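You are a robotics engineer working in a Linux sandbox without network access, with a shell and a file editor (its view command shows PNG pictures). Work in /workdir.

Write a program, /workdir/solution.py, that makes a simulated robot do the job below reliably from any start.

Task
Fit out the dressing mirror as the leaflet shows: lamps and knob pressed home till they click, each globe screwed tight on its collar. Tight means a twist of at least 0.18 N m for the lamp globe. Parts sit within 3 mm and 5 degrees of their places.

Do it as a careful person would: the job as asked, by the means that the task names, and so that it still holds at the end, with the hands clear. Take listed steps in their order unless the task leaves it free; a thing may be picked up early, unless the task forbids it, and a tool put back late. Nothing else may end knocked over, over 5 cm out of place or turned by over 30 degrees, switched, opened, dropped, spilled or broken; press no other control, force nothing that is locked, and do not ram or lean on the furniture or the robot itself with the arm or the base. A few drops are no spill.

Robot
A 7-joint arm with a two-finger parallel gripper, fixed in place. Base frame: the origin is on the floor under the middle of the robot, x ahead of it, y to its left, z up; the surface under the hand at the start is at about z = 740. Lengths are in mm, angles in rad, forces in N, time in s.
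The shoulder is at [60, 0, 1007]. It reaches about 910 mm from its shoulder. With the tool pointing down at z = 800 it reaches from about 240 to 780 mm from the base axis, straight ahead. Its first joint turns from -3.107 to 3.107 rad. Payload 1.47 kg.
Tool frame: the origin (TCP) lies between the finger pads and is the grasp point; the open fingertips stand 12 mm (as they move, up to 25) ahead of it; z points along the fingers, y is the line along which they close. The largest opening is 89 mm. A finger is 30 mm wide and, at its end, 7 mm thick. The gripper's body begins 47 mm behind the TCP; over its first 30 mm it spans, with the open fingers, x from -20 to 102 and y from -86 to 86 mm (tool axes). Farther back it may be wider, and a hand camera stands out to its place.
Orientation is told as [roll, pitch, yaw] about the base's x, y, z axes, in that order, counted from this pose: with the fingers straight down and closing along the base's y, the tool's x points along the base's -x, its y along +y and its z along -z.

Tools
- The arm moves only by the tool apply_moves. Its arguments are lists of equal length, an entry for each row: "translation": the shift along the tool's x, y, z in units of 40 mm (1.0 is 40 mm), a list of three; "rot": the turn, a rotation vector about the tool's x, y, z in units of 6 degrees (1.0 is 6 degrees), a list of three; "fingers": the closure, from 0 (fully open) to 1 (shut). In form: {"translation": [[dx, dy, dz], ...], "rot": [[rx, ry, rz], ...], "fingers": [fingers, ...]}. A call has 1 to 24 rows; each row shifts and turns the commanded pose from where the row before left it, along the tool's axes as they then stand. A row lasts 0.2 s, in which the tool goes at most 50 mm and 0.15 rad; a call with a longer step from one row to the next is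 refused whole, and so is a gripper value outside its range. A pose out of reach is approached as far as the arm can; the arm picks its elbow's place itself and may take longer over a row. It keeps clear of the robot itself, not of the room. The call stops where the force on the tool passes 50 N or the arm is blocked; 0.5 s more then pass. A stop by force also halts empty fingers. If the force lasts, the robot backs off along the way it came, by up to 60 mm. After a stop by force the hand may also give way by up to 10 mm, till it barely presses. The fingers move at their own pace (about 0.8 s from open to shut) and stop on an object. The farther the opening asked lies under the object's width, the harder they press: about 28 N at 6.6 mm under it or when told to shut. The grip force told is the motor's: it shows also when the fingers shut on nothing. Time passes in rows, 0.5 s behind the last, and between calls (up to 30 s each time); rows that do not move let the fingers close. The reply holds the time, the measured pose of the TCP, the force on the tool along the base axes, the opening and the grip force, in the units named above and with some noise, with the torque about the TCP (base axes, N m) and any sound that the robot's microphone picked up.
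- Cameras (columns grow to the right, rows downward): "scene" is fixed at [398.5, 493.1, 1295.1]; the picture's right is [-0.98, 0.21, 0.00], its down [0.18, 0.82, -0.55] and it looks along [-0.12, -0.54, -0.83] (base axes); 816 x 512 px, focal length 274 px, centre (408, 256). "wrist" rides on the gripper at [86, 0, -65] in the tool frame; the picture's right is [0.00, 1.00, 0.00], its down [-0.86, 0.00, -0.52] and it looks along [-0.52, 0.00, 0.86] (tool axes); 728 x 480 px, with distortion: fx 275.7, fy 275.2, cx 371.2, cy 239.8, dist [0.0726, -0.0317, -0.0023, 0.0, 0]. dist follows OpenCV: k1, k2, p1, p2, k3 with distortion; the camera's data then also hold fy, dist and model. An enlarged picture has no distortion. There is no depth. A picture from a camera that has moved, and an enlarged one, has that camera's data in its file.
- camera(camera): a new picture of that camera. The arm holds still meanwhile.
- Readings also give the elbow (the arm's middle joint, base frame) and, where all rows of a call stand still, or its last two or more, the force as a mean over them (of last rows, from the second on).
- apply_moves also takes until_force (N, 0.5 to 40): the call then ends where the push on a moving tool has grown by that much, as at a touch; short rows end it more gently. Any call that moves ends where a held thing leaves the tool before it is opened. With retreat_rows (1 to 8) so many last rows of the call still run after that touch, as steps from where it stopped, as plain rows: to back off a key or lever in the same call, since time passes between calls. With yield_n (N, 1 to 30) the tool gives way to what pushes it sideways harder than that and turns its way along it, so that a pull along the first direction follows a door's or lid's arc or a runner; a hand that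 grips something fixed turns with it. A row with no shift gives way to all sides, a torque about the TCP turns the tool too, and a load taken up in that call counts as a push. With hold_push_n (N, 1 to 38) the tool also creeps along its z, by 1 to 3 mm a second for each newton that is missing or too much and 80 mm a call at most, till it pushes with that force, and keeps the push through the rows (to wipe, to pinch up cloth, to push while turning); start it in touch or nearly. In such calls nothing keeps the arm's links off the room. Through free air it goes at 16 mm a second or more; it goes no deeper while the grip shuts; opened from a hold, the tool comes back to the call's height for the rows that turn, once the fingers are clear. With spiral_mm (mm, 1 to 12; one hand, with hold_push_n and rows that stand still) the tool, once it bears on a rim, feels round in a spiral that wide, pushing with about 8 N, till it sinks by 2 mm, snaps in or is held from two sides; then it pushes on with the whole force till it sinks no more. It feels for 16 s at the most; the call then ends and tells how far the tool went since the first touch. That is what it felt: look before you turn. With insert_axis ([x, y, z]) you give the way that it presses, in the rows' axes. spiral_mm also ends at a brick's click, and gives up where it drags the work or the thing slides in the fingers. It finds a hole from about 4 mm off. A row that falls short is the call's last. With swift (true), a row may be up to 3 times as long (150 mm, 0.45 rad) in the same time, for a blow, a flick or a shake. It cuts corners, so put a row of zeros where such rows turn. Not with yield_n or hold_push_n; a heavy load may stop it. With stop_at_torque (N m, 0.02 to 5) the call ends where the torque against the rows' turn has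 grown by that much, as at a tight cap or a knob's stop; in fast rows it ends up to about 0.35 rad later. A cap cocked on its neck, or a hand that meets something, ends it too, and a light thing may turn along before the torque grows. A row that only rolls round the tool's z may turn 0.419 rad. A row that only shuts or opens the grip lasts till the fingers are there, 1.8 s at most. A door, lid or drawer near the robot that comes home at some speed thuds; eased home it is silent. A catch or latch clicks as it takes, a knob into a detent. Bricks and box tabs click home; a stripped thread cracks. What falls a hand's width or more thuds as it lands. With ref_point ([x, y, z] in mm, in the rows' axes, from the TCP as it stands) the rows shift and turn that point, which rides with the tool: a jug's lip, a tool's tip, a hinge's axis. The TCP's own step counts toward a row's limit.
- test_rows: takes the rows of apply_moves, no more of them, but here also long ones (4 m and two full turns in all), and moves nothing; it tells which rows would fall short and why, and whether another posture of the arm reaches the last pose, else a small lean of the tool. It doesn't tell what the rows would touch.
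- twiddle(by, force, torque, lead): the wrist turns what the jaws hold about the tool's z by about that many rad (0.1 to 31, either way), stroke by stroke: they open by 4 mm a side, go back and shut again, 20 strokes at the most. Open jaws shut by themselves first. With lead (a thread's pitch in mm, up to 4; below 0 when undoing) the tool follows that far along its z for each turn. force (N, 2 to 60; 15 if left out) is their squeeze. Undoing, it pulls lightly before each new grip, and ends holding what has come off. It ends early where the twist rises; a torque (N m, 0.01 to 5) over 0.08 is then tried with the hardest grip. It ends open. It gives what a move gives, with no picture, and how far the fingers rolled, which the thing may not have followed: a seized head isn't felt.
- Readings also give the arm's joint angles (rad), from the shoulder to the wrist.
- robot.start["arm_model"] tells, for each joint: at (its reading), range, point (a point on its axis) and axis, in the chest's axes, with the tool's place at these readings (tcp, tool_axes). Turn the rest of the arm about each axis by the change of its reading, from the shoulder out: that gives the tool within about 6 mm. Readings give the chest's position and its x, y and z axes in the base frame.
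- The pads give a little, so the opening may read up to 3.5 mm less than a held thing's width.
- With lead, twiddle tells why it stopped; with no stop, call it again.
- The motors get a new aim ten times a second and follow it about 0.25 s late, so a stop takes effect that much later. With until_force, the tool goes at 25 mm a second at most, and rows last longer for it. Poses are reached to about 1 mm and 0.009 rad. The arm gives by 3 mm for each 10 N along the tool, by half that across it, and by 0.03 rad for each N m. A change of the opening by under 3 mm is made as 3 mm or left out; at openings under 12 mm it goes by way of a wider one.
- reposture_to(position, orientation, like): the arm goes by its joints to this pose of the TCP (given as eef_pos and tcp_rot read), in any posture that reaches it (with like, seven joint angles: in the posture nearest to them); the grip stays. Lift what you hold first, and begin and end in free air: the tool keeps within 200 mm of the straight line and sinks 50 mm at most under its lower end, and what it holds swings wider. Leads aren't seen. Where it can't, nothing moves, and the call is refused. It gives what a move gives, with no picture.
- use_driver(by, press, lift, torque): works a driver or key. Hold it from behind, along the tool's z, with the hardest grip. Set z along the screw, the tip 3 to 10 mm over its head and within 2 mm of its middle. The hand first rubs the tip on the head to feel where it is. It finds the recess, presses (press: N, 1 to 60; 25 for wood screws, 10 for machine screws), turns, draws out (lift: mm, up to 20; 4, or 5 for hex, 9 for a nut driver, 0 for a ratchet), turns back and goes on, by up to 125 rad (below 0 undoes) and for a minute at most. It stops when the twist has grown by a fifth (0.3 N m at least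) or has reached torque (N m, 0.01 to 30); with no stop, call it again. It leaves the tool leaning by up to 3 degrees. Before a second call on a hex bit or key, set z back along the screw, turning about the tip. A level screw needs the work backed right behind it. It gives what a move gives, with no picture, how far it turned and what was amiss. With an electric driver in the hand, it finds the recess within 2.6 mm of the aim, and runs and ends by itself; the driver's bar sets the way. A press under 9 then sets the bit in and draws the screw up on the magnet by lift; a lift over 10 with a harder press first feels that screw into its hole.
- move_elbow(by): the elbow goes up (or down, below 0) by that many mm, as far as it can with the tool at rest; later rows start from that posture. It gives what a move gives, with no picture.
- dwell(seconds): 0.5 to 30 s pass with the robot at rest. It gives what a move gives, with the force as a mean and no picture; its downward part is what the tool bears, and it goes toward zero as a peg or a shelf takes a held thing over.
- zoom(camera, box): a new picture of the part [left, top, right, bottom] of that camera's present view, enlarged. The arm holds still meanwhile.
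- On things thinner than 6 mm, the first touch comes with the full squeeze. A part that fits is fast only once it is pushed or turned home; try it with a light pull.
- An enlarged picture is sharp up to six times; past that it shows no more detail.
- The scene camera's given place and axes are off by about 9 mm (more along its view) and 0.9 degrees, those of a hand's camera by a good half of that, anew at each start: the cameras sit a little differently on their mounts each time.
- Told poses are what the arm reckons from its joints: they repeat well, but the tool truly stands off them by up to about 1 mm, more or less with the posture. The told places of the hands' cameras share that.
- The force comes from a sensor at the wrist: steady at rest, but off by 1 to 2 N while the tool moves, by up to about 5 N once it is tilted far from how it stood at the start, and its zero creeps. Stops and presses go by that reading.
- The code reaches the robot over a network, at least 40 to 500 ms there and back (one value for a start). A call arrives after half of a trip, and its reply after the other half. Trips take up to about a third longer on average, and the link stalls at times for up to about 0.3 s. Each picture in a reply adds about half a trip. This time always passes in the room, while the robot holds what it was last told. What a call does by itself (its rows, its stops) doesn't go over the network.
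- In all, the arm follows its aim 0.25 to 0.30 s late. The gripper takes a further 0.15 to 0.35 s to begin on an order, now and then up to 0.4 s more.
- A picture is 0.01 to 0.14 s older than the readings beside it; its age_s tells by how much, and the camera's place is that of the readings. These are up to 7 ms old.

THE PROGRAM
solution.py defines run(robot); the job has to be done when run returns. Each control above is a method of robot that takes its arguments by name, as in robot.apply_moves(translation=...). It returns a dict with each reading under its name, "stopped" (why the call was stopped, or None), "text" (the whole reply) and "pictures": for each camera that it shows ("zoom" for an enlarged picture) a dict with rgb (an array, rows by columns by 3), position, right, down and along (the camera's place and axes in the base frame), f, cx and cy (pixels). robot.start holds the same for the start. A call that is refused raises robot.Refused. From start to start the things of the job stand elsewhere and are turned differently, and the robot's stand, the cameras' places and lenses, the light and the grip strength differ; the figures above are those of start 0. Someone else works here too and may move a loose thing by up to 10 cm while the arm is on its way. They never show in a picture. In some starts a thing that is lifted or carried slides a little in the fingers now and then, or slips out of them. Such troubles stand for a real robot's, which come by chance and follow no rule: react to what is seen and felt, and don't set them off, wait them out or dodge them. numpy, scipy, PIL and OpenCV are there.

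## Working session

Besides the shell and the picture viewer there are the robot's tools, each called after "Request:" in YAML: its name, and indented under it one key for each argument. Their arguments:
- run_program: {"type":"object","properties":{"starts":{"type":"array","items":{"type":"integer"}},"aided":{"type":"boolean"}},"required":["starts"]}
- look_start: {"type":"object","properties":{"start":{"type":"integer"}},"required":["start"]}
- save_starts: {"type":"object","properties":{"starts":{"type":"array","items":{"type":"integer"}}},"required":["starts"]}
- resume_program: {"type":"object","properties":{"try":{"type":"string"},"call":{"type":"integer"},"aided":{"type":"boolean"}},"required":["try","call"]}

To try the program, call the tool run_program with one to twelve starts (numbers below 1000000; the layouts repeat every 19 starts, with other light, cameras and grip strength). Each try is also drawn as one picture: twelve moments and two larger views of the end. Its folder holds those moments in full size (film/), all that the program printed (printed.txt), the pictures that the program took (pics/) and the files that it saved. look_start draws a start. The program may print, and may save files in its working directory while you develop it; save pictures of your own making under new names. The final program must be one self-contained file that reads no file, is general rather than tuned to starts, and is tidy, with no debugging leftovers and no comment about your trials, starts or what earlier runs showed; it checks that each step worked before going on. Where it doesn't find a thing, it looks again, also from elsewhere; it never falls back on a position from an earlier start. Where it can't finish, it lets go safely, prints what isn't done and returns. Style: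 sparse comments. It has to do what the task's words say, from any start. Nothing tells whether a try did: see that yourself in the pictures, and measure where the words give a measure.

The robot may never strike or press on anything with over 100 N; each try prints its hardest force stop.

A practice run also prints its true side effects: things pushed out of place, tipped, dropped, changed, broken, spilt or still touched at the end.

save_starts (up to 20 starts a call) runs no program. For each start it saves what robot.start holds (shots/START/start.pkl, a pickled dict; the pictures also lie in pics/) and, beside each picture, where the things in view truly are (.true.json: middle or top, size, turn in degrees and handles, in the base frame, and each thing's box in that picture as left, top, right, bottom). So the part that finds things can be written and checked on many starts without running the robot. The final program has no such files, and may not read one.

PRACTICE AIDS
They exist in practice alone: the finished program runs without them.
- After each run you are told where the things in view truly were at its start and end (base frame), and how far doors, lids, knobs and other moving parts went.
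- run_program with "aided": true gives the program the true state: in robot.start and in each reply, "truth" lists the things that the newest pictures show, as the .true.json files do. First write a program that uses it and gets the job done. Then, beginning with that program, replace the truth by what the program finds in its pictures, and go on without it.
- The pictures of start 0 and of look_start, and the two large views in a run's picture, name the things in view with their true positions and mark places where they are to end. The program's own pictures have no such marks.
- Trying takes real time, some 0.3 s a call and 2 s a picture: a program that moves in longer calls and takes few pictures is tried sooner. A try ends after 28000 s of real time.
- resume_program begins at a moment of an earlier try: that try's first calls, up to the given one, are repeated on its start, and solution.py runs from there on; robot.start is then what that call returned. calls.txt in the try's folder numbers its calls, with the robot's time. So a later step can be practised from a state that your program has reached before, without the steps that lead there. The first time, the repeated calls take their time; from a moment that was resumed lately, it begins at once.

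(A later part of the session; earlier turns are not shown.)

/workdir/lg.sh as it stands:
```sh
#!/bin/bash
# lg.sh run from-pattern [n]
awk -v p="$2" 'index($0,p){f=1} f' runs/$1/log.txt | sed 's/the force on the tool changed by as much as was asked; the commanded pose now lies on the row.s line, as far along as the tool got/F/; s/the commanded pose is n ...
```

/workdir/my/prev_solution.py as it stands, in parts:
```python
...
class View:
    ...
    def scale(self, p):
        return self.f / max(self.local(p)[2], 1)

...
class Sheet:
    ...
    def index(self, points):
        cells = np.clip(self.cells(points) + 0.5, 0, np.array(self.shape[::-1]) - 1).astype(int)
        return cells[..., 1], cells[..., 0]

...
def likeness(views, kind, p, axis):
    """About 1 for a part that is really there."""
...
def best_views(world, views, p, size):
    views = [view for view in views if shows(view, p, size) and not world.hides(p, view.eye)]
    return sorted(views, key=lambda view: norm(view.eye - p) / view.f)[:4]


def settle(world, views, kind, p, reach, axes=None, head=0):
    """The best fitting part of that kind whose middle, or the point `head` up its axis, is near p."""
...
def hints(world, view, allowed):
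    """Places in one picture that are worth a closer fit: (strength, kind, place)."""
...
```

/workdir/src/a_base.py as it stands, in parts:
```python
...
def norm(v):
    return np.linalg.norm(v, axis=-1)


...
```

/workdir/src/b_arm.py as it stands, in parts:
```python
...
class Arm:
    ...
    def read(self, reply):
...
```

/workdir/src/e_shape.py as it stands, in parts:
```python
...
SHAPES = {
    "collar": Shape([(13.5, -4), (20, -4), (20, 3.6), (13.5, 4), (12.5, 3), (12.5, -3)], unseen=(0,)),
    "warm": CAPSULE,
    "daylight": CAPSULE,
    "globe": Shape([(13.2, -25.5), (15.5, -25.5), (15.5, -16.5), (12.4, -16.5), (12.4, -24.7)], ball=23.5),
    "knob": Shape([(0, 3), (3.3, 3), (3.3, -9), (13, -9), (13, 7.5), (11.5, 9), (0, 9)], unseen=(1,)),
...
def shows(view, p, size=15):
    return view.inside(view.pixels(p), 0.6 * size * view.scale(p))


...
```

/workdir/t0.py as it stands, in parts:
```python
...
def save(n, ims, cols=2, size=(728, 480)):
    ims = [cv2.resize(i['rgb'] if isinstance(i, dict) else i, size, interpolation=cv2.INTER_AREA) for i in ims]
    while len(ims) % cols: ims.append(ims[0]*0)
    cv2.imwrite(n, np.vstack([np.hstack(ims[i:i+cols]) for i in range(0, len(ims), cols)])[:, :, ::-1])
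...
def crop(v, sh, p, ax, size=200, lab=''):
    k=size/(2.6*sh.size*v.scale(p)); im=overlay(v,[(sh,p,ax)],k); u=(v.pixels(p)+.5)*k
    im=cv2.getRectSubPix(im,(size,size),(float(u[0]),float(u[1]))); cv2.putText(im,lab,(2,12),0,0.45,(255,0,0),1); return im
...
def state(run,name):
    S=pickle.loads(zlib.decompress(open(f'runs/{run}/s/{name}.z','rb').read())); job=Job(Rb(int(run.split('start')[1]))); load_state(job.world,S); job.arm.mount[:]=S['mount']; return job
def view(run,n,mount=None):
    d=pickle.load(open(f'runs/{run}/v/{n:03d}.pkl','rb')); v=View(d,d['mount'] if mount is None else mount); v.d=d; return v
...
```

Request:
run_program:
  starts: [7,8,10,11]
  aided: true

```text
start 7: the program ran to its end; ended at 1655 s after 644 calls; force stops 2, the hardest at 50 N; side effects: none; picture: runs/035_start7/film.png
truly, at the start (base frame, mm): mirror frame middle [431.0, 453.0, 763.0], turned -45.0 degrees; lamp collar middle [131.0, 677.0, 752.0], turned -53.0 degrees; lamp collar middle [204.0, 791.0, 748.0], turned 142.0 degrees; lamp collar middle [258.0, 552.0, 750.0], turned 38.0 degrees; lamp collar middle [77.0, 637.0, 752.0], turned -53.0 degrees; lamp collar middle [77.0, 570.0, 750.0], turned 128.0 degrees; lamp collar middle [198.0, 533.0, 752.0], turned 135.0 degrees; warm lamp capsule middle [327.0, 635.0, 756.0], turned 152.0 degrees; lamp globe middle [477.0, 224.0, 773.0], turned 50.0 degrees; daylight lamp capsule middle [334.0, 745.0, 748.0], turned 69.0 degrees; lamp globe middle [648.0, -20.0, 764.0], turned 137.0 degrees; warm lamp capsule middle [310.0, 730.0, 748.0], turned 7.0 degrees; lamp globe middle [574.0, 254.0, 773.0], turned -53.0 degrees; warm lamp capsule middle [157.0, 730.0, 756.0], turned -84.0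 degrees; lamp globe middle [686.0, 140.0, 773.0], turned -65.0 degrees; daylight lamp capsule middle [244.0, 662.0, 756.0], turned -169.0 degrees
truly, at the end (base frame, mm): mirror frame middle [431.0, 452.0, 763.0], turned -45.0 degrees; lamp collar middle [568.0, 427.0, 772.0], turned 66.0 degrees; lamp collar middle [350.0, 534.0, 772.0], turned -12.0 degrees; lamp collar middle [511.0, 371.0, 772.0], turned 100.0 degrees; lamp collar middle [455.0, 314.0, 772.0], turned -94.0 degrees; lamp collar middle [406.0, 590.0, 772.0], turned -151.0 degrees; lamp collar middle [293.0, 477.0, 772.0], turned -100.0 degrees; warm lamp capsule middle [455.0, 314.0, 793.0], turned 167.0 degrees; lamp globe middle [406.0, 590.0, 801.0], turned 129.0 degrees; daylight lamp capsule middle [350.0, 534.0, 793.0], turned 162.0 degrees; lamp globe middle [350.0, 534.0, 801.0], turned -143.0 degrees; warm lamp capsule middle [406.0, 590.0, 793.0], turned 131.0 degrees; lamp globe middle [293.0, 477.0, 801.0], turned 21.0 degrees; lamp globe middle [455.0, 314.0, 801.0], turned -58.0 degrees; daylight lamp capsule middle [512.0, 371.0, 793.0], turned 124.0 degrees; lamp globe middle [568.0, 427.0, 801.0], turned -24.0 degrees
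Trying again: the collar does not show under the hand
The mirror is fitted out.

start 8: the program ran to its end; ended at 1545 s after 602 calls; force stops 0; side effects: none; picture: runs/035_start8/film.png
truly, at the start (base frame, mm): mirror frame middle [464.0, 401.0, 763.0], turned -44.0 degrees; lamp collar middle [148.0, 634.0, 752.0], turned 17.0 degrees; lamp collar middle [219.0, 580.0, 752.0], turned -45.0 degrees; lamp collar middle [267.0, 532.0, 752.0], turned -45.0 degrees; lamp collar middle [59.0, 582.0, 744.0], turned -25.0 degrees; lamp collar middle [133.0, 505.0, 749.0], turned 0.0 degrees; lamp collar middle [223.0, 434.0, 749.0], turned -102.0 degrees; warm lamp capsule middle [410.0, 596.0, 748.0], turned 10.0 degrees; lamp globe middle [555.0, 127.0, 773.0], turned 174.0 degrees; daylight lamp capsule middle [350.0, 697.0, 748.0], turned 34.0 degrees; lamp globe middle [597.0, 46.0, 773.0], turned 130.0 degrees; warm lamp capsule middle [255.0, 775.0, 748.0], turned 41.0 degrees; lamp globe middle [594.0, 210.0, 773.0], turned -45.0 degrees; warm lamp capsule middle [180.0, 537.0, 756.0], turned 138.0 degrees; lamp globe middle [787.0, 40.0, 764.0], turned 168.0 degrees; daylight lamp capsule middle [270.0, 647.0, 756.0], turned 69.0 degrees
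truly, at the end (base frame, mm): mirror frame middle [465.0, 400.0, 763.0], turned -44.0 degrees; lamp collar middle [603.0, 378.0, 772.0], turned -127.0 degrees; lamp collar middle [383.0, 480.0, 772.0], turned 85.0 degrees; lamp collar middle [547.0, 321.0, 772.0], turned 165.0 degrees; lamp collar middle [437.0, 538.0, 772.0], turned -104.0 degrees; lamp collar middle [326.0, 423.0, 772.0], turned 3.0 degrees; lamp collar middle [492.0, 263.0, 772.0], turned -170.0 degrees; warm lamp capsule middle [438.0, 538.0, 793.0], turned 71.0 degrees; lamp globe middle [603.0, 378.0, 801.0], turned 174.0 degrees; daylight lamp capsule middle [547.0, 320.0, 793.0], turned 143.0 degrees; lamp globe middle [438.0, 538.0, 801.0], turned 159.0 degrees; warm lamp capsule middle [603.0, 378.0, 793.0], turned 169.0 degrees; lamp globe middle [326.0, 423.0, 801.0], turned -162.0 degrees; warm lamp capsule middle [492.0, 263.0, 793.0], turned 139.0 degrees; lamp globe middle [382.0, 480.0, 801.0], turned 49.0 degrees; daylight lamp capsule middle [382.0, 480.0, 793.0], turned 144.0 degrees
The mirror is fitted out.

start 10: the program ran to its end; ended at 1470 s after 579 calls; force stops 0; side effects: none; picture: runs/035_start10/film.png
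truly, at the start (base frame, mm): mirror frame middle [467.0, 417.0, 763.0], turned -45.0 degrees; lamp collar middle [154.0, 632.0, 752.0], turned 79.0 degrees; lamp collar middle [219.0, 580.0, 752.0], turned -45.0 degrees; lamp collar middle [275.0, 513.0, 752.0], turned -141.0 degrees; lamp collar middle [123.0, 580.0, 752.0], turned -45.0 degrees; lamp collar middle [172.0, 487.0, 752.0], turned 53.0 degrees; lamp collar middle [361.0, 578.0, 752.0], turned -166.0 degrees; warm lamp capsule middle [299.0, 789.0, 748.0], turned 38.0 degrees; lamp globe middle [512.0, 149.0, 773.0], turned -5.0 degrees; daylight lamp capsule middle [406.0, 629.0, 748.0], turned -59.0 degrees; lamp globe middle [634.0, 48.0, 773.0], turned 7.0 degrees; warm lamp capsule middle [382.0, 663.0, 748.0], turned 153.0 degrees; lamp globe middle [580.0, 232.0, 773.0], turned -28.0 degrees; warm lamp capsule middle [211.0, 696.0, 756.0], turned -117.0 degrees; lamp globe middle [661.0, 133.0, 773.0], turned -149.0 degrees; daylight lamp capsule middle [32.0, 598.0, 748.0], turned -14.0 degrees
truly, at the end (base frame, mm): mirror frame middle [466.0, 417.0, 763.0], turned -45.0 degrees; lamp collar middle [441.0, 555.0, 772.0], turned 74.0 degrees; lamp collar middle [491.0, 280.0, 772.0], turned -30.0 degrees; lamp collar middle [329.0, 443.0, 772.0], turned 98.0 degrees; lamp collar middle [547.0, 336.0, 772.0], turned -74.0 degrees; lamp collar middle [386.0, 499.0, 772.0], turned 72.0 degrees; warm lamp capsule middle [442.0, 555.0, 793.0], turned 124.0 degrees; lamp globe middle [604.0, 393.0, 801.0], turned -82.0 degrees; daylight lamp capsule middle [385.0, 499.0, 793.0], turned -175.0 degrees; lamp globe middle [548.0, 336.0, 801.0], turned -132.0 degrees; warm lamp capsule middle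 [604.0, 393.0, 793.0], turned 120.0 degrees; lamp globe middle [328.0, 442.0, 801.0], turned -93.0 degrees; warm lamp capsule middle [328.0, 442.0, 793.0], turned 123.0 degrees; lamp globe middle [442.0, 555.0, 801.0], turned -109.0 degrees; daylight lamp capsule middle [548.0, 336.0, 793.0], turned 13.0 degrees; lamp globe middle [491.0, 280.0, 801.0], turned -1.0 degrees
The mirror is fitted out.

start 11: the program ran to its end; ended at 1782 s after 681 calls; force stops 0; side effects: none; picture: runs/035_start11/film.png
truly, at the start (base frame, mm): mirror frame middle [431.0, 382.0, 763.0], turned -45.0 degrees; lamp collar middle [112.0, 623.0, 750.0], turned 150.0 degrees; lamp collar middle [195.0, 553.0, 752.0], turned 80.0 degrees; lamp collar middle [232.0, 496.0, 752.0], turned -45.0 degrees; lamp collar middle [88.0, 544.0, 752.0], turned -45.0 degrees; lamp collar middle [136.0, 496.0, 752.0], turned -45.0 degrees; lamp collar middle [184.0, 448.0, 752.0], turned -45.0 degrees; warm lamp capsule middle [229.0, 734.0, 748.0], turned 8.0 degrees; lamp globe middle [514.0, 90.0, 773.0], turned 128.0 degrees; daylight lamp capsule middle [345.0, 565.0, 756.0], turned 124.0 degrees; lamp globe middle [662.0, -76.0, 764.0], turned -35.0 degrees; warm lamp capsule middle [279.0, 649.0, 756.0], turned -105.0 degrees; lamp globe middle [547.0, 218.0, 773.0], turned -162.0 degrees; warm lamp capsule middle [256.0, 439.0, 748.0], turned -18.0 degrees; lamp globe middle [746.0, 4.0, 764.0], turned -76.0 degrees; daylight lamp capsule middle [158.0, 694.0, 748.0], turned 151.0 degrees
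truly, at the end (base frame, mm): mirror frame middle [431.0, 381.0, 763.0], turned -45.0 degrees; lamp collar middle [349.0, 463.0, 772.0], turned -75.0 degrees; lamp collar middle [513.0, 299.0, 772.0], turned -18.0 degrees; lamp collar middle [456.0, 243.0, 772.0], turned -176.0 degrees; lamp collar middle [569.0, 356.0, 772.0], turned -71.0 degrees; lamp collar middle [293.0, 406.0, 772.0], turned 95.0 degrees; lamp collar middle [407.0, 519.0, 772.0], turned 105.0 degrees; warm lamp capsule middle [569.0, 356.0, 793.0], turned 169.0 degrees; lamp globe middle [406.0, 519.0, 801.0], turned 155.0 degrees; daylight lamp capsule middle [350.0, 463.0, 793.0], turned -164.0 degrees; lamp globe middle [350.0, 463.0, 801.0], turned -70.0 degrees; warm lamp capsule middle [455.0, 243.0, 793.0], turned -62.0 degrees; lamp globe middle [293.0, 406.0, 801.0], turned -74.0 degrees; warm lamp capsule middle [406.0, 519.0, 793.0], turned -177.0 degrees; lamp globe middle [512.0, 300.0, 801.0], turned 153.0 degrees; daylight lamp capsule middle [512.0, 300.0, 793.0], turned 56.0 degrees
Trying again: the fingers missed the collar
The mirror is fitted out.
```

```bash
cd /workdir; ./sm.sh 035_start7 035_start8 035_start10 035_start11 | cut -c1-220
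```

```text
##### 035_start7

60s #17 collar0: !!#19 the collar does not show under the hand!! gone-collar g(t0 c2 p0) s.49 ins18/18 i1.09@0
140s #23 collar1: g(t1 c3 p0) s.50 ins18/18 i1.09@0
182s #27 collar2: g(t0 c2 p0) s.54 ins18/18 i1.20@0
225s #31 collar3: g(t18 c3 p18) s.49 ins4/18* SP19 i1.00@-1
264s #35 collar4: g(t17 c5 p17) s.60 ins18/18 i0.94@-2
298s #39 collar5: g(t13 c7 p25) s.51 ins17/17 i1.21@0
335s #43 warm0: g(t90 c14 p0) lay gone-warm g(t0 c1 p0) s.58 ins11/12 i1.30@2 P18
427s #52 warm1: g(t90 c15 p-0) lay gone-warm g(t90 c3 p-25) s.60 ins10/10 i1.49@2 P25
511s #59 warm2: g(t90 c15 p12) lay g(t90 c3 p-25) s.54 ins10/10 i1.68@3 P29
597s #66 warm3: g(t90 c16 p50) lay g(t90 c4 p-25) s.56 ins7/7 i1.64@1 P16
678s #73 daylight4: g(t90 c15 p-0) lay g(t90 c4 p-25) s.57 ins8/8 i1.59@0 P23
761s #80 daylight5: g(t90 c15 p-25) REF lay g(t90 c4 p-25) s.61 ins8/8 i1.49@2 P14
844s #87 globe0: g(t1 c0 p0) s.62 ins4/10* tw18.71 i0.64@1
958s #91 globe1: g(t0 c0 p0) s.63 ins4/10* tw18.90 i0.73@-1
1072s #95 globe2: g(t0 c0 p0) s.62(1.4) ins4/10* tw18.90 i0.85@0
1182s #99 globe3: g(t1 c0 p0) s.62 ins4/10* tw16.93 tw1.815 i0.71@1
1301s #103 globe4: g(t1 c0 p0) s.57(1.5) ins4/10* tw18.13 i0.84@0
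1410s #107 globe5: g(t158 c25 p-25) lay g(t78 c13 p-25) lay g(t1 c0 p0) s.59 ins4/10* tw17.27 tw1.466 i0.92@0
1599s #117 knob6: g(t0 c1 p0) s.45 ins3/11* SP11 i1.07@0 P22
1654 #121 end real 2502
##### 035_start8

56s #17 collar0: g(t15 c1 p3) s.64 ins12/12 i0.91@-1
118s #21 collar1: g(t14 c2 p2) s.69 ins13/13 i0.92@-1
150s #25 collar2: g(t1 c3 p-1) s.58 ins18/18 i1.09@0
188s #29 collar3: g(t1 c4 p-1) s.58 ins18/18 i1.25@-1
223s #33 collar4: g(t1 c3 p0) s.58 ins18/18 i1.09@-1
259s #37 collar5: g(t1 c3 p0) s.55 ins19/18 i1.17@-1
295s #41 warm0: g(t90 c4 p-25) s.61 ins7/8 i1.75@1 P27
349s #45 warm1: g(t90 c13 p0) lay g(t90 c4 p-25) s.62 ins8/8 i1.66@1 P17
432s #52 warm2: g(t90 c15 p-25) lay g(t90 c5 p-25) s.58 ins6/7 i1.66@1 P27
516s #59 warm3: g(t89 c19 p-0) lay g(t90 c4 p-25) s.64 ins7/7 i1.74@1 P23
607s #67 daylight4: g(t90 c5 p-25) s.59 ins6/7 i1.40@3 P23
664s #71 daylight5: g(t89 c15 p0) lay* g(t90 c4 p-25) s.64 ins7/7 i1.76@1 P20
744s #78 globe0: g(t1 c0 p0) s.66 ins4/10* tw17.97 tw0.716 i0.77@-2
865s #82 globe1: g(t1 c0 p0) s.60 ins4/10* tw19.00 i0.82@-1
978s #86 globe2: g(t1 c0 p0) s.56 ins4/10* tw18.5 i0.90@0
1087s #90 globe3: g(t1 c0 p0) s.68 ins4/10* tw18.5 tw0.367 i0.87@-3
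1212s #94 globe4: g(t1 c0 p0) s.57 ins4/10* tw18.51 i0.88@1
1321s #98 globe5: g(t158 c25 p-25) lay g(t78 c13 p-25) lay g(t1 c0 p0) s.59 ins4/10* tw18.85 i0.73@-1
1498s #108 knob6: g(t0 c1 p-0) s.54(1.5) ins10/11 i1.13@-1 P14
1544 #112 end real 2366
##### 035_start10

56s #17 collar0: g(t0 c2 p0) s.61 ins18/18 i1.21@-1
119s #21 collar1: g(t1 c2 p1) s.60 ins19/18 i1.12@-1
154s #25 collar2: g(t1 c2 p1) s.56 ins18/18 i1.19@-1
187s #29 collar3: g(t0 c2 p0) s.47 ins18/18 i1.08@-1
220s #33 collar4: g(t1 c2 p1) s.60 ins18/18 i0.97@-1
252s #37 collar5: g(t24 c4 p-1) s.64 ins15/14 i0.99@0
286s #41 warm0: g(t90 c15 p0) lay g(t90 c5 p-25) s.59 ins7/7 i1.70@0 P20
362s #48 warm1: g(t90 c15 p0) lay g(t90 c4 p-25) s.59 ins7/7 i1.55@2 P16
434s #55 warm2: g(t90 c16 p-25) lay g(t90 c4 p-25) s.57 ins8/8 i1.73@2 P28
513s #62 warm3: g(t90 c16 p38) lay g(t90 c4 p-25) s.58 ins7/7 i1.79@1 P22
590s #69 daylight4: g(t90 c5 p-25) s.59 ins9/8 i1.68@2 P29
646s #73 daylight5: g(t90 c16 p-12) lay g(t90 c5 p-25) s.62 ins6/7 i1.67@2 P18
719s #80 globe0: g(t1 c0 p0) s.63 ins4/10* tw16.93 tw1.885 i0.84@-2
836s #84 globe1: g(t1 c0 p0) s.65 ins4/10* tw18.32 tw0.524 i0.80@-2
958s #88 globe2: g(t1 c0 p0) s.66 ins5/10* tw17.97 tw0.698 i0.91@-2
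1082s #92 globe3: g(t1 c0 p0) s.65 ins4/10* tw16.40 tw2.426 i0.86@0
1199s #96 globe4: g(t1 c0 p0) s.62 ins4/10* tw18.79 i0.84@0
1310s #100 globe5: g(t1 c0 p-12) s.63 ins4/10* tw18.30 i0.86@0
1421s #104 knob6: g(t0 c2 p-0) s.47 ins11/11 i1.07@-1 P30
1469 #108 end real 1885
##### 035_start11

62s #17 collar0: g(t1 c2 p1) s.69 ins18/18 i1.00@0
128s #21 collar1: g(t0 c2 p-0) !!#23 the fingers missed the collar!! g(t1 c2 p0) s.56 ins18/18 i1.14@-1
197s #27 collar2: g(t0 c2 p0) s.63 ins18/18 i1.07@0
234s #31 collar3: g(t1 c3 p1) s.61 ins17/18 i1.12@-1
274s #35 collar4: gone-collar g(t0 c2 p0) s.60 ins18/18 i1.04@0
310s #39 collar5: g(t19 c3 p-19) s.57 ins17/18 i1.16@0
347s #43 warm0: g(t90 c14 p-0) lay g(t90 c4 p-25) s.59 ins6/7 i1.77@1 P32
442s #51 warm1: g(t89 c15 p-0) lay gone-warm g(t90 c4 p-25) s.58 ins7/7 i1.66@1 P22
534s #58 warm2: g(t89 c15 p12) lay g(t90 c4 p-25) s.49 ins9/9 i1.67@1 P17
619s #65 warm3: g(t90 c18 p0) lay g(t90 c4 p-25) s.63 ins10/10 i1.53@2 P27
710s #72 daylight4: g(t90 c13 p0) lay g(t90 c5 p-25) s.56 ins8/8 i1.71@0 P23
795s #79 daylight5: g(t90 c14 p0) lay g(t90 c4 p-25) s.60 ins7/7 i1.67@0 P32
894s #87 globe0: g(t1 c0 p0) s.62 ins4/10* tw17.97 tw0.698 i0.80@0
1018s #91 globe1: g(t1 c0 p0) s.60 ins4/10* tw18.88 i0.75@0
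1131s #95 globe2: g(t1 c0 p0) s.59(1.5) ins3/10* tw18.78 i0.82@1
1245s #99 globe3: g(t1 c0 p0) s.56 ins6/10* tw18.48 i0.74@-1
1358s #103 globe4: g(t154 c25 p-25) lay g(t78 c13 p-25) lay g(t1 c0 p0) s.60(1.5) ins4/10* tw16.40 tw2.321 i0.90@0
1544s #113 globe5: g(t156 c25 p-25) lay gone-globe g(t78 c13 p-25) lay g(t1 c0 p0) s.61 ins4/10* tw18.97 i0.93@0
1724s #123 knob6: g(t0 c1 p0) s.52 ins11/11 i1.18@-1 P27
1780 #127 end real 2848
```

```bash
cd /workdir; cat runs/035_start7/printed.txt | cut -c1-200; grep -n -v -E "apply_moves$|zoom$|reposture_to$" runs/035_start7/calls.txt | head -20; ./lg.sh 035_start7 '===== collar 3' 12 260; ./lg.sh 035_start7 '===== warm 0' 22 220;  ./lg.sh 035_start7 '===== knob' 12 260
```

```text
Trying again: the collar does not show under the hand
The mirror is fitted out.
1:1 0.2 s camera
458:458 955.2 s twiddle
482:482 1069.4 s twiddle
503:503 1180.1 s twiddle
526:526 1272.9 s twiddle
527:527 1298.5 s twiddle
548:548 1406.9 s twiddle
606:606 1571.3 s twiddle
607:607 1596.5 s twiddle
 225 #31 ===== collar 3 real 427
 236 #33 hover collar[ 76.7 571.4 749.2] t18 1.08 1.15 (([-0.3,  1.4, -0.8]), 18)
 236 #33 grasp collar [ 76.7 571.4 749.2] 17.78 cost 2.77 pitch 17.78 39.69 49.69 [-1.8  0.  22. ]
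 243 #33 shut 40.00 [0.10 -0.10 0.40]
 248 #34 held [ 0.3 -0.6  0.3] 0.10 -0.19 0.18 [0.99 0.99 0.48 0.58]
 248 #34 seat [-0.  -0.1 -0. ] 0.49
 255 #34 insert collar 3 room 18.00 depth 3.60 off [0.  0.1] [-0.40 -0.50 0.30] True 
 260 #34   spiral depth 19.00 off [-0.9  1.3] stopped in row 1: the force on the tool passed its limit at 50 N (the readings are from after the stop);  
 264 #35 inspect collar 1.00 -1 (np.float64(0.7), np.float64(-0.7))
 264 #35 ===== collar 4 real 487
 274 #37 hover collar[257.8 552.6 749. ] t17 1.12 1.14 (([-0.2,  0.6, -1. ]), 18)
 274 #37 grasp collar [257.8 552.6 749. ] 17.34 cost 4.60 pitch 17.34 39.68 46.68 [-0.4  0.  22.7]
 335 #43 ===== warm 0 real 587
 347 #45 hover warm[327.1 636.  755.8] t90 1.29 1.37 (([ 0.1,  1. , -0.2]), 90)
 347 #45 grasp warm [327.1 636.  755.8] 90.00 cost 14.14 pitch 0.00 37.00 47.00 [-0.5  0.  17.8]
 354 #45 shut 36.80 [-0.30 -0.50 0.10]
 363 #46 held [-0.2  0.5  2. ] 149.95 -117.62 57.30 [1.44 1.44 1.44 1.44]
 366 #47 held [-0.7 -0.1 -0. ] -117.62 47.40 57.29 [1.33 1.32 1.32 1.33]
 368 #48 held [ 0.8  0.3 -0.4] 47.40 -123.78 57.29 [1.35 1.35 1.35 1.35]
 374 #48 lay False [ 0.2  0.1 -0.7] warm[538.2 206.1 788.8] t90 -33.50
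 379 #49 gone warm [538.2 206.1 788.8] 0.08
 379 #49 stock + warm(523,198,766 t1 1.62) globe(558,152,773 t0 0.76) -
 387 #50 hover warm[523.3 198.6 766.4] t0 1.74 1.51 (([0.3, 0.6, 0.4]), 0)
 387 #50 grasp warm [523.3 198.6 766.4] 0.20 cost 1.32 pitch 0.00 15.99 25.99 [-0.5  0.  21.1]
 394 #50 shut 16.00 [-0.10 -0.50 0.20]
 399 #51 held [ 0.4 -0.3  0.1] 0.05 -0.23 0.39 [1.47 1.47 0.82 1.41]
 399 #51 seat [-0.2 -0.1  0. ] 0.58
 407 #51 insert warm 0 room 12.00 depth 10.94 off [0.1 0. ] [-0.40 -1.10 2.40] False 
 410 #52 inspect warm 1.30 2 (np.float64(0.0), np.float64(0.0))
 418 #52   push [0. 0. 1.] [0.2 0.4 2.5] [-0.5 -0.6  2.8] 
 420 #52   push [-1.1 -1.  -2. ] [-0.1  0.3  2.4] [ 0.  -0.3  5.8] 
 421 #52   push [-2.1 -1.9 -5. ] [ 0.  -0.   2.3] [-0.4  0.1 10. ] 
 423 #52   push [-3.2 -2.6 -8. ] [ 0.1 -0.   2.2] [-0.9 -0.5 14.5] 
 424 #52   push [ -4.5  -3.5 -11. ] [-0.3 -0.3  1.2] [-0.5 -0.6 17.7] snap
1599 #117 ===== knob 6 real 2428
1609 #119 hover knob[651.9 222.3 756.6] t0 1.24 1.13
1609 #119 grasp knob [651.9 222.3 756.6] 0.28 cost 1.43 pitch 0.18 26.00 36.00 [-0.5 -0.  17.8]
1616 #119 shut 25.60 [-0.40 -0.70 0.70]
1623 #120 held [-0.6  0.4 -0.2] -0.00 0.51 -0.71 [1.00 1.00 0.82 0.63]
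1623 #120 seat [-0.9 -0.5 -0. ] 0.45
1629 #120 insert knob 6 room 11.00 depth 2.97 off [ 0.2 -0.3] [-0.40 -1.20 0.60] True 
1632 #120   spiral depth 11.38 off [-0.4 -0.9] stopped in row 1: it sank and bears again, or is held from two sides;  
1636 #121 inspect knob 1.07 0 (np.float64(0.0), np.float64(0.0))
1644 #121   push [0. 0. 1.] [0.4 0.7 1.4] [ 0.4 -0.4  2.1] 
1645 #121   push [-0.6 -1.1 -2. ] [0.3 0.2 1.3] [-0.4 -0.7  7.3] 
1646 #121   push [-1.5 -2.3 -5. ] [0.3 0.3 1.3] [ 0.1 -0.6 10.3] 
```

View /workdir/runs/035_start7/film.png

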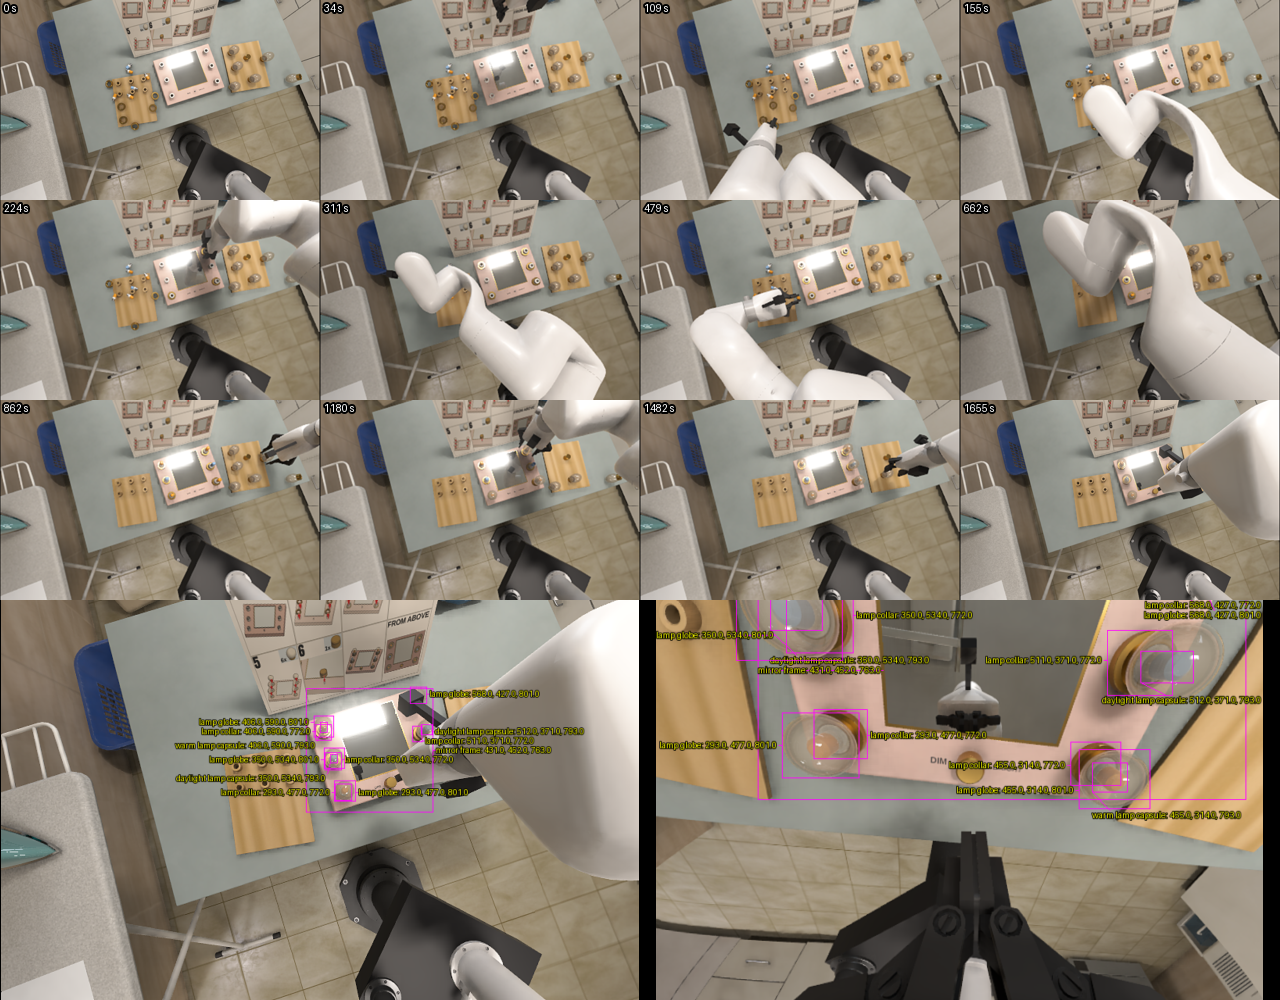

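```bash
cd /workdir; cat t0.py; ./lg.sh 035_start7 'frame' 8 1200; for r in 035_start7 035_start8 035_start10 035_start11 029_start3 026_start0 026_start5; do echo $r; grep " lay " runs/$r/log.txt | sed -E 's/.*lay (True|False) \[[^]]*\] ([a-z]*)\[ *[0-9.-]* *[0-9.-]* *([0-9.]*)\] (t[0-9]*) (.*)/\2 \3 \4 p\5;/' | tr '\n' ' '; echo; grep "stock +" runs/$r/log.txt | tail -n +2 | cut -c1-150; done
```

```text
import pickle,json,glob,time,sys,os
np_mods='a_base b_arm c_view d_frame e_shape f_detect g_world h_plan i_job'.split()
exec(''.join(open(f'src/{n}.py').read() for n in np_mods if os.path.exists(f'src/{n}.py')))
np.set_printoptions(precision=2, suppress=True, linewidth=170)
def save(n, ims, cols=2, size=(728, 480)):
    ims = [cv2.resize(i['rgb'] if isinstance(i, dict) else i, size, interpolation=cv2.INTER_AREA) for i in ims]
    while len(ims) % cols: ims.append(ims[0]*0)
    cv2.imwrite(n, np.vstack([np.hstack(ims[i:i+cols]) for i in range(0, len(ims), cols)])[:, :, ::-1])
RUNS={0:'018',2:'018',5:'019',9:'019',12:'019',13:'019',16:'019',4:'019'}
def data(s): return pickle.load(open(f'runs/{RUNS[s]}_start{s}/views.pkl','rb'))
def start(s): return pickle.load(open(f'shots/{s}/start.pkl','rb'))
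def overlay(v, items, k=1, im=None):
    im = cv2.resize(v.rgb, None, fx=k, fy=k, interpolation=cv2.INTER_CUBIC) if im is None else im
    for sh,p,ax,*lab in items:
        for x,y in (v.pixels(sh.outline(p,ax,v.eye,0.7)[0])+.5)*k-.5:
            if 0<=x<im.shape[1]-1 and 0<=y<im.shape[0]-1: im[int(round(y)),int(round(x))]=(0,255,0)
        if lab:
            u=v.pixels(p)*k; cv2.putText(im,lab[0],(int(u[0])-20,int(u[1])),0,0.45,(255,0,0),1)
    return im
def crop(v, sh, p, ax, size=200, lab=''):
    k=size/(2.6*sh.size*v.scale(p)); im=overlay(v,[(sh,p,ax)],k); u=(v.pixels(p)+.5)*k
    im=cv2.getRectSubPix(im,(size,size),(float(u[0]),float(u[1]))); cv2.putText(im,lab,(2,12),0,0.45,(255,0,0),1); return im
def truth(L):
    T={}
    for v in L:
        for t in v['truth']: T[(t['name'],tuple(t['centre']))]=t
    return list(T.values())
def calib(s, verbose=False, use=None):
    L=data(s); mount=np.zeros(7); V=[View(v,mount) for v in L]
    fr,q=spot_frame(V[0]); use=use or (range(5) if s in (5,12) else range(len(V)))
    for reach in (20,6):
        S=sight_sockets([V[i] for i in use],fr,[(SOCKET,RIM)]*6,reach); fr,m=adjust(fr,S,mount)
    if verbose: print(s,round(q,2),fr.centre,round(fr.yaw/DEG-90,1),[(t['centre'],t['yaw']) for t in L[0]['truth'] if 'frame' in t['name']],mount,len(m),np.percentile(m,[50,90,100]))
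    return L,V,fr,mount

def world(s):
    L,V,fr,mount=calib(s); W=World(); W.frame=fr; W.chart(V[:4]+V[8:]); return L,V,W
import zlib
exec(open('dev/debug.py').read().replace('np.set_printoptions','#'))
def note(*a): print(*[fmt(x) for x in a])
SAVE_VIEWS=False
def debug_fit(*a): pass
class Rb:
    Refused=Exception
    def __init__(s,n): s.start=start(n%19)
def state(run,name):
    S=pickle.loads(zlib.decompress(open(f'runs/{run}/s/{name}.z','rb').read())); job=Job(Rb(int(run.split('start')[1]))); load_state(job.world,S); job.arm.mount[:]=S['mount']; return job
def view(run,n,mount=None):
    d=pickle.load(open(f'runs/{run}/v/{n:03d}.pkl','rb')); v=View(d,d['mount'] if mount is None else mount); v.d=d; return v
def relief_picture(W,name='my/o.png'):
    h=W.relief(MAP); im=cv2.applyColorMap(np.clip((h-735)*2,0,255).astype(np.uint8),cv2.COLORMAP_TURBO); im[~W.top]//=2
    im=np.ascontiguousarray(im.transpose(1,0,2)[::-1,::-1]); cv2.imwrite(name,im); return im
  44 #13 frame [431.8 453.5 768. ] 45.03 [-4.1 -1.2 -0.9 -1.4  0.3  0.2 -1.1] 29 [0.2 0.3 0.5]
  60 #17 frame [431.8 453.5 768. ] 45.02 [-4.2 -1.3 -1.2 -1.6  0.3  0.2 -0.8] 36 [0.2 0.3 0.5]
  60 #17 stock + globe(648,-19,763 t158 1.52) warm(326,636,756 t90 1.21) warm(157,731,755 t89 1.17) daylight(334,746,747 t89 1.14) globe(575,254,773 t0 1.13) warm(198,662,756 t90 1.07) daylight(243,663,755 t90 1.04) collar(76,571,749 t18 1.04) globe(686,140,773 t0 1.03) collar(198,533,751 t0 1.02) collar(77,637,752 t0 1.01) collar(131,678,752 t1 1.01) collar(257,552,749 t18 1.00) collar(204,792,748 t13 1.00) warm(310,731,747 t92 0.95) globe(640,304,773 t0 0.86) globe(477,224,772 t0 0.83) knob(651,222,756 t0 0.93) -
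  60 #17 ===== collar 0 real 187
 102 #19 hover collar[136.5 674.5 752.3] t1 0.11 0.02
 102 #19 TROUBLE the collar does not show under the hand
 102 #19   at [130.9 678.7 818.6] 57.90 None 
 109 #20 gone collar [131.1 678.6 752.6] 0.03
035_start7
warm 788.8 t90 p-33.50; warm 763.5 t90 p-33.50; warm 756.6 t90 p18.50; warm 756.1 t90 p51.50; daylight 755.9 t90 p1.00; daylight 755.5 t90 p-23.50; globe 772.6 t78 p55.50; 1468 #113 lay False [ 0.5 -0.1  0.2] globe[562.6 195.9 774. ] t0 52.90 
 109 #20 stock + collar(164,628,752 t1 0.95) -
 379 #49 stock + warm(523,198,766 t1 1.62) globe(558,152,773 t0 0.76) -
 430 #53 stock + cup(185,715,761 t0 1.02) - cup[184.9 715.1 761.9] t0
 461 #56 stock + warm(181,596,756 t89 1.03) -
035_start8
warm 755.4 t90 p0.50; warm 755.8 t90 p-25.00; warm 754.5 t90 p0.00;  693 #74 lay True [ 0.  -0.  -1.3] daylight[222.1 546.  755. ] t90 5.00 globe 771.3 t78 p54.00; globe 773.5 t0 p54.25; 
 228 #34 stock + warm(313,547,756 t89 1.48) -
 981 #87 stock + globe(597,45,773 t1 1.02) - globe[598.1  46.5 774.2] t1
035_start10
warm 755.8 t90 p1.50; warm 755.1 t90 p0.50; warm 755.8 t90 p-24.00; warm 755.5 t90 p40.00;  672 #76 lay False [-0.5  0.5 -0.3] daylight[219.5 546.5 756. ] t90 -11.00 
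1085 #93 stock + globe(633,45,766 t1 1.10) - globe[633.9  46.2 768.7] t16
035_start11
warm 779.6 t88 p62.50; warm 755.7 t90 p0.50; warm 755.7 t90 p11.50; warm 755.2 t90 p2.00;  738 #75 lay False [-0.   0.7 -1.3] daylight[188.  510.7 755. ] t90 0.50 daylight 761.2 t90 p36.50; globe 770.9 t79 p56.50; globe 773.6 t0 p53.39; globe 770.6 t79 p56.00; globe 773.6 t0 p52.78; 
 159 #24 stock + collar(231,499,751 t1 1.03) -
 388 #48 stock + warm(144,549,756 t88 1.44) - warm[137.6 550.5 757.3] t82
 484 #55 stock + warm(185,508,756 t89 1.21) -
1582 #117 stock + globe(595,124,771 t77 1.27) -
029_start3
warm 755.9 t90 p-25.50; warm 756.2 t90 p56.50; warm 755.6 t90 p38.00; warm 755.9 t90 p-1.00; daylight 755.3 t90 p0.00; daylight 756.2 t90 p-24.50; 1340 #117 lay False [-0.7 -1.2 -0.8] globe[ 529.3 -341.2  765. ] t0 51.61 
 558 #74 stock + warm(545,379,756 t90 1.57) - warm[540.3 382.7 756.7] t93
026_start0
warm 756.1 t90 p-0.50; warm 755.9 t90 p-25.00; warm 755.8 t90 p12.00; warm 755.6 t90 p0.50;  665 #77 lay False [-0.2  0.1 -0.3] warm[489.7 426.1 756. ] t90 -25.00 daylight 755.2 t90 p0.50; daylight 755.1 t90 p0.50; globe 762.7 t78 p55.00; globe 763.3 t78 p-25.50; globe 763.2 t78 p-25.50; globe 763.6 t78 p-25.50; globe 763.4 t78 p-25.50; globe 762.7 t78 p-25.50; globe 764.9 t0 p53.31; 
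 441 #57 stock + warm(448,381,756 t91 1.12) knob(327,419,753 t88 0.74) -
1550 #124 stock + globe(446,-285,763 t77 1.08) -
1593 #130 stock + globe(493,-290,763 t77 0.83) -
1680 #139 stock + globe(500,-268,763 t76 0.98) -
026_start5
warm 755.6 t90 p-23.00; warm 755.2 t90 p0.50; warm 756.2 t90 p8.50; globe 765.4 t0 p52.32; globe 771.4 t78 p57.50; globe 771.8 t78 p-25.00; globe 773.3 t0 p52.89; 
 474 #61 stock + warm(445,314,755 t90 1.15) -
```

```bash
cd /workdir; cat > t9.py <<'E'
exec(open('t0.py').read())
run='035_start7'; job=state(run,'collar0'); W=job.world; m=job.arm.mount
V=[view(run,n,m) for n in range(1,14)]
p=np.array([558,152,773.5])
B=best_views(W,V,p,25); print([V.index(v)+1 for v in B])
x=settle(W,V,'globe',p,9); print(x)
for v in V:
    if shows(v,p,25):
        print(V.index(v)+1, round(v.scale(p),2), likeness([v],'globe',x.p,x.axis), [(round(s,2),k) for s,k,q in hints(W,v,lambda p:True) if norm((q-p)[:2])<15])
save('my/o.png',[crop(v,SHAPES['globe'],x.p,x.axis,300) for v in B]+[v.rgb for v in B[:2]],3,(480,360))
E
python3 t9.py
```

```text
[13, 12]
Part(kind='globe', p=array([556.72, 152.33, 773.69]), axis=array([-0.02, -0.05,  1.  ]), score=np.float64(0.6636245969472375), failed=())
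12 1.33 0.692572875805841 [(np.float32(0.32), 'collar'), (np.float32(0.47), 'globe'), (np.float32(0.66), 'globe'), (np.float32(0.33), 'knob'), (np.float32(0.37), 'cup'), (np.float32(0.62), 'globe'), (np.float32(1.04), 'globe'), (np.float32(0.31), 'cup')]
13 1.42 0.5729909654584272 [(np.float32(0.38), 'collar'), (np.float32(0.55), 'globe'), (np.float32(1.03), 'globe'), (np.float32(0.4), 'knob')]
```

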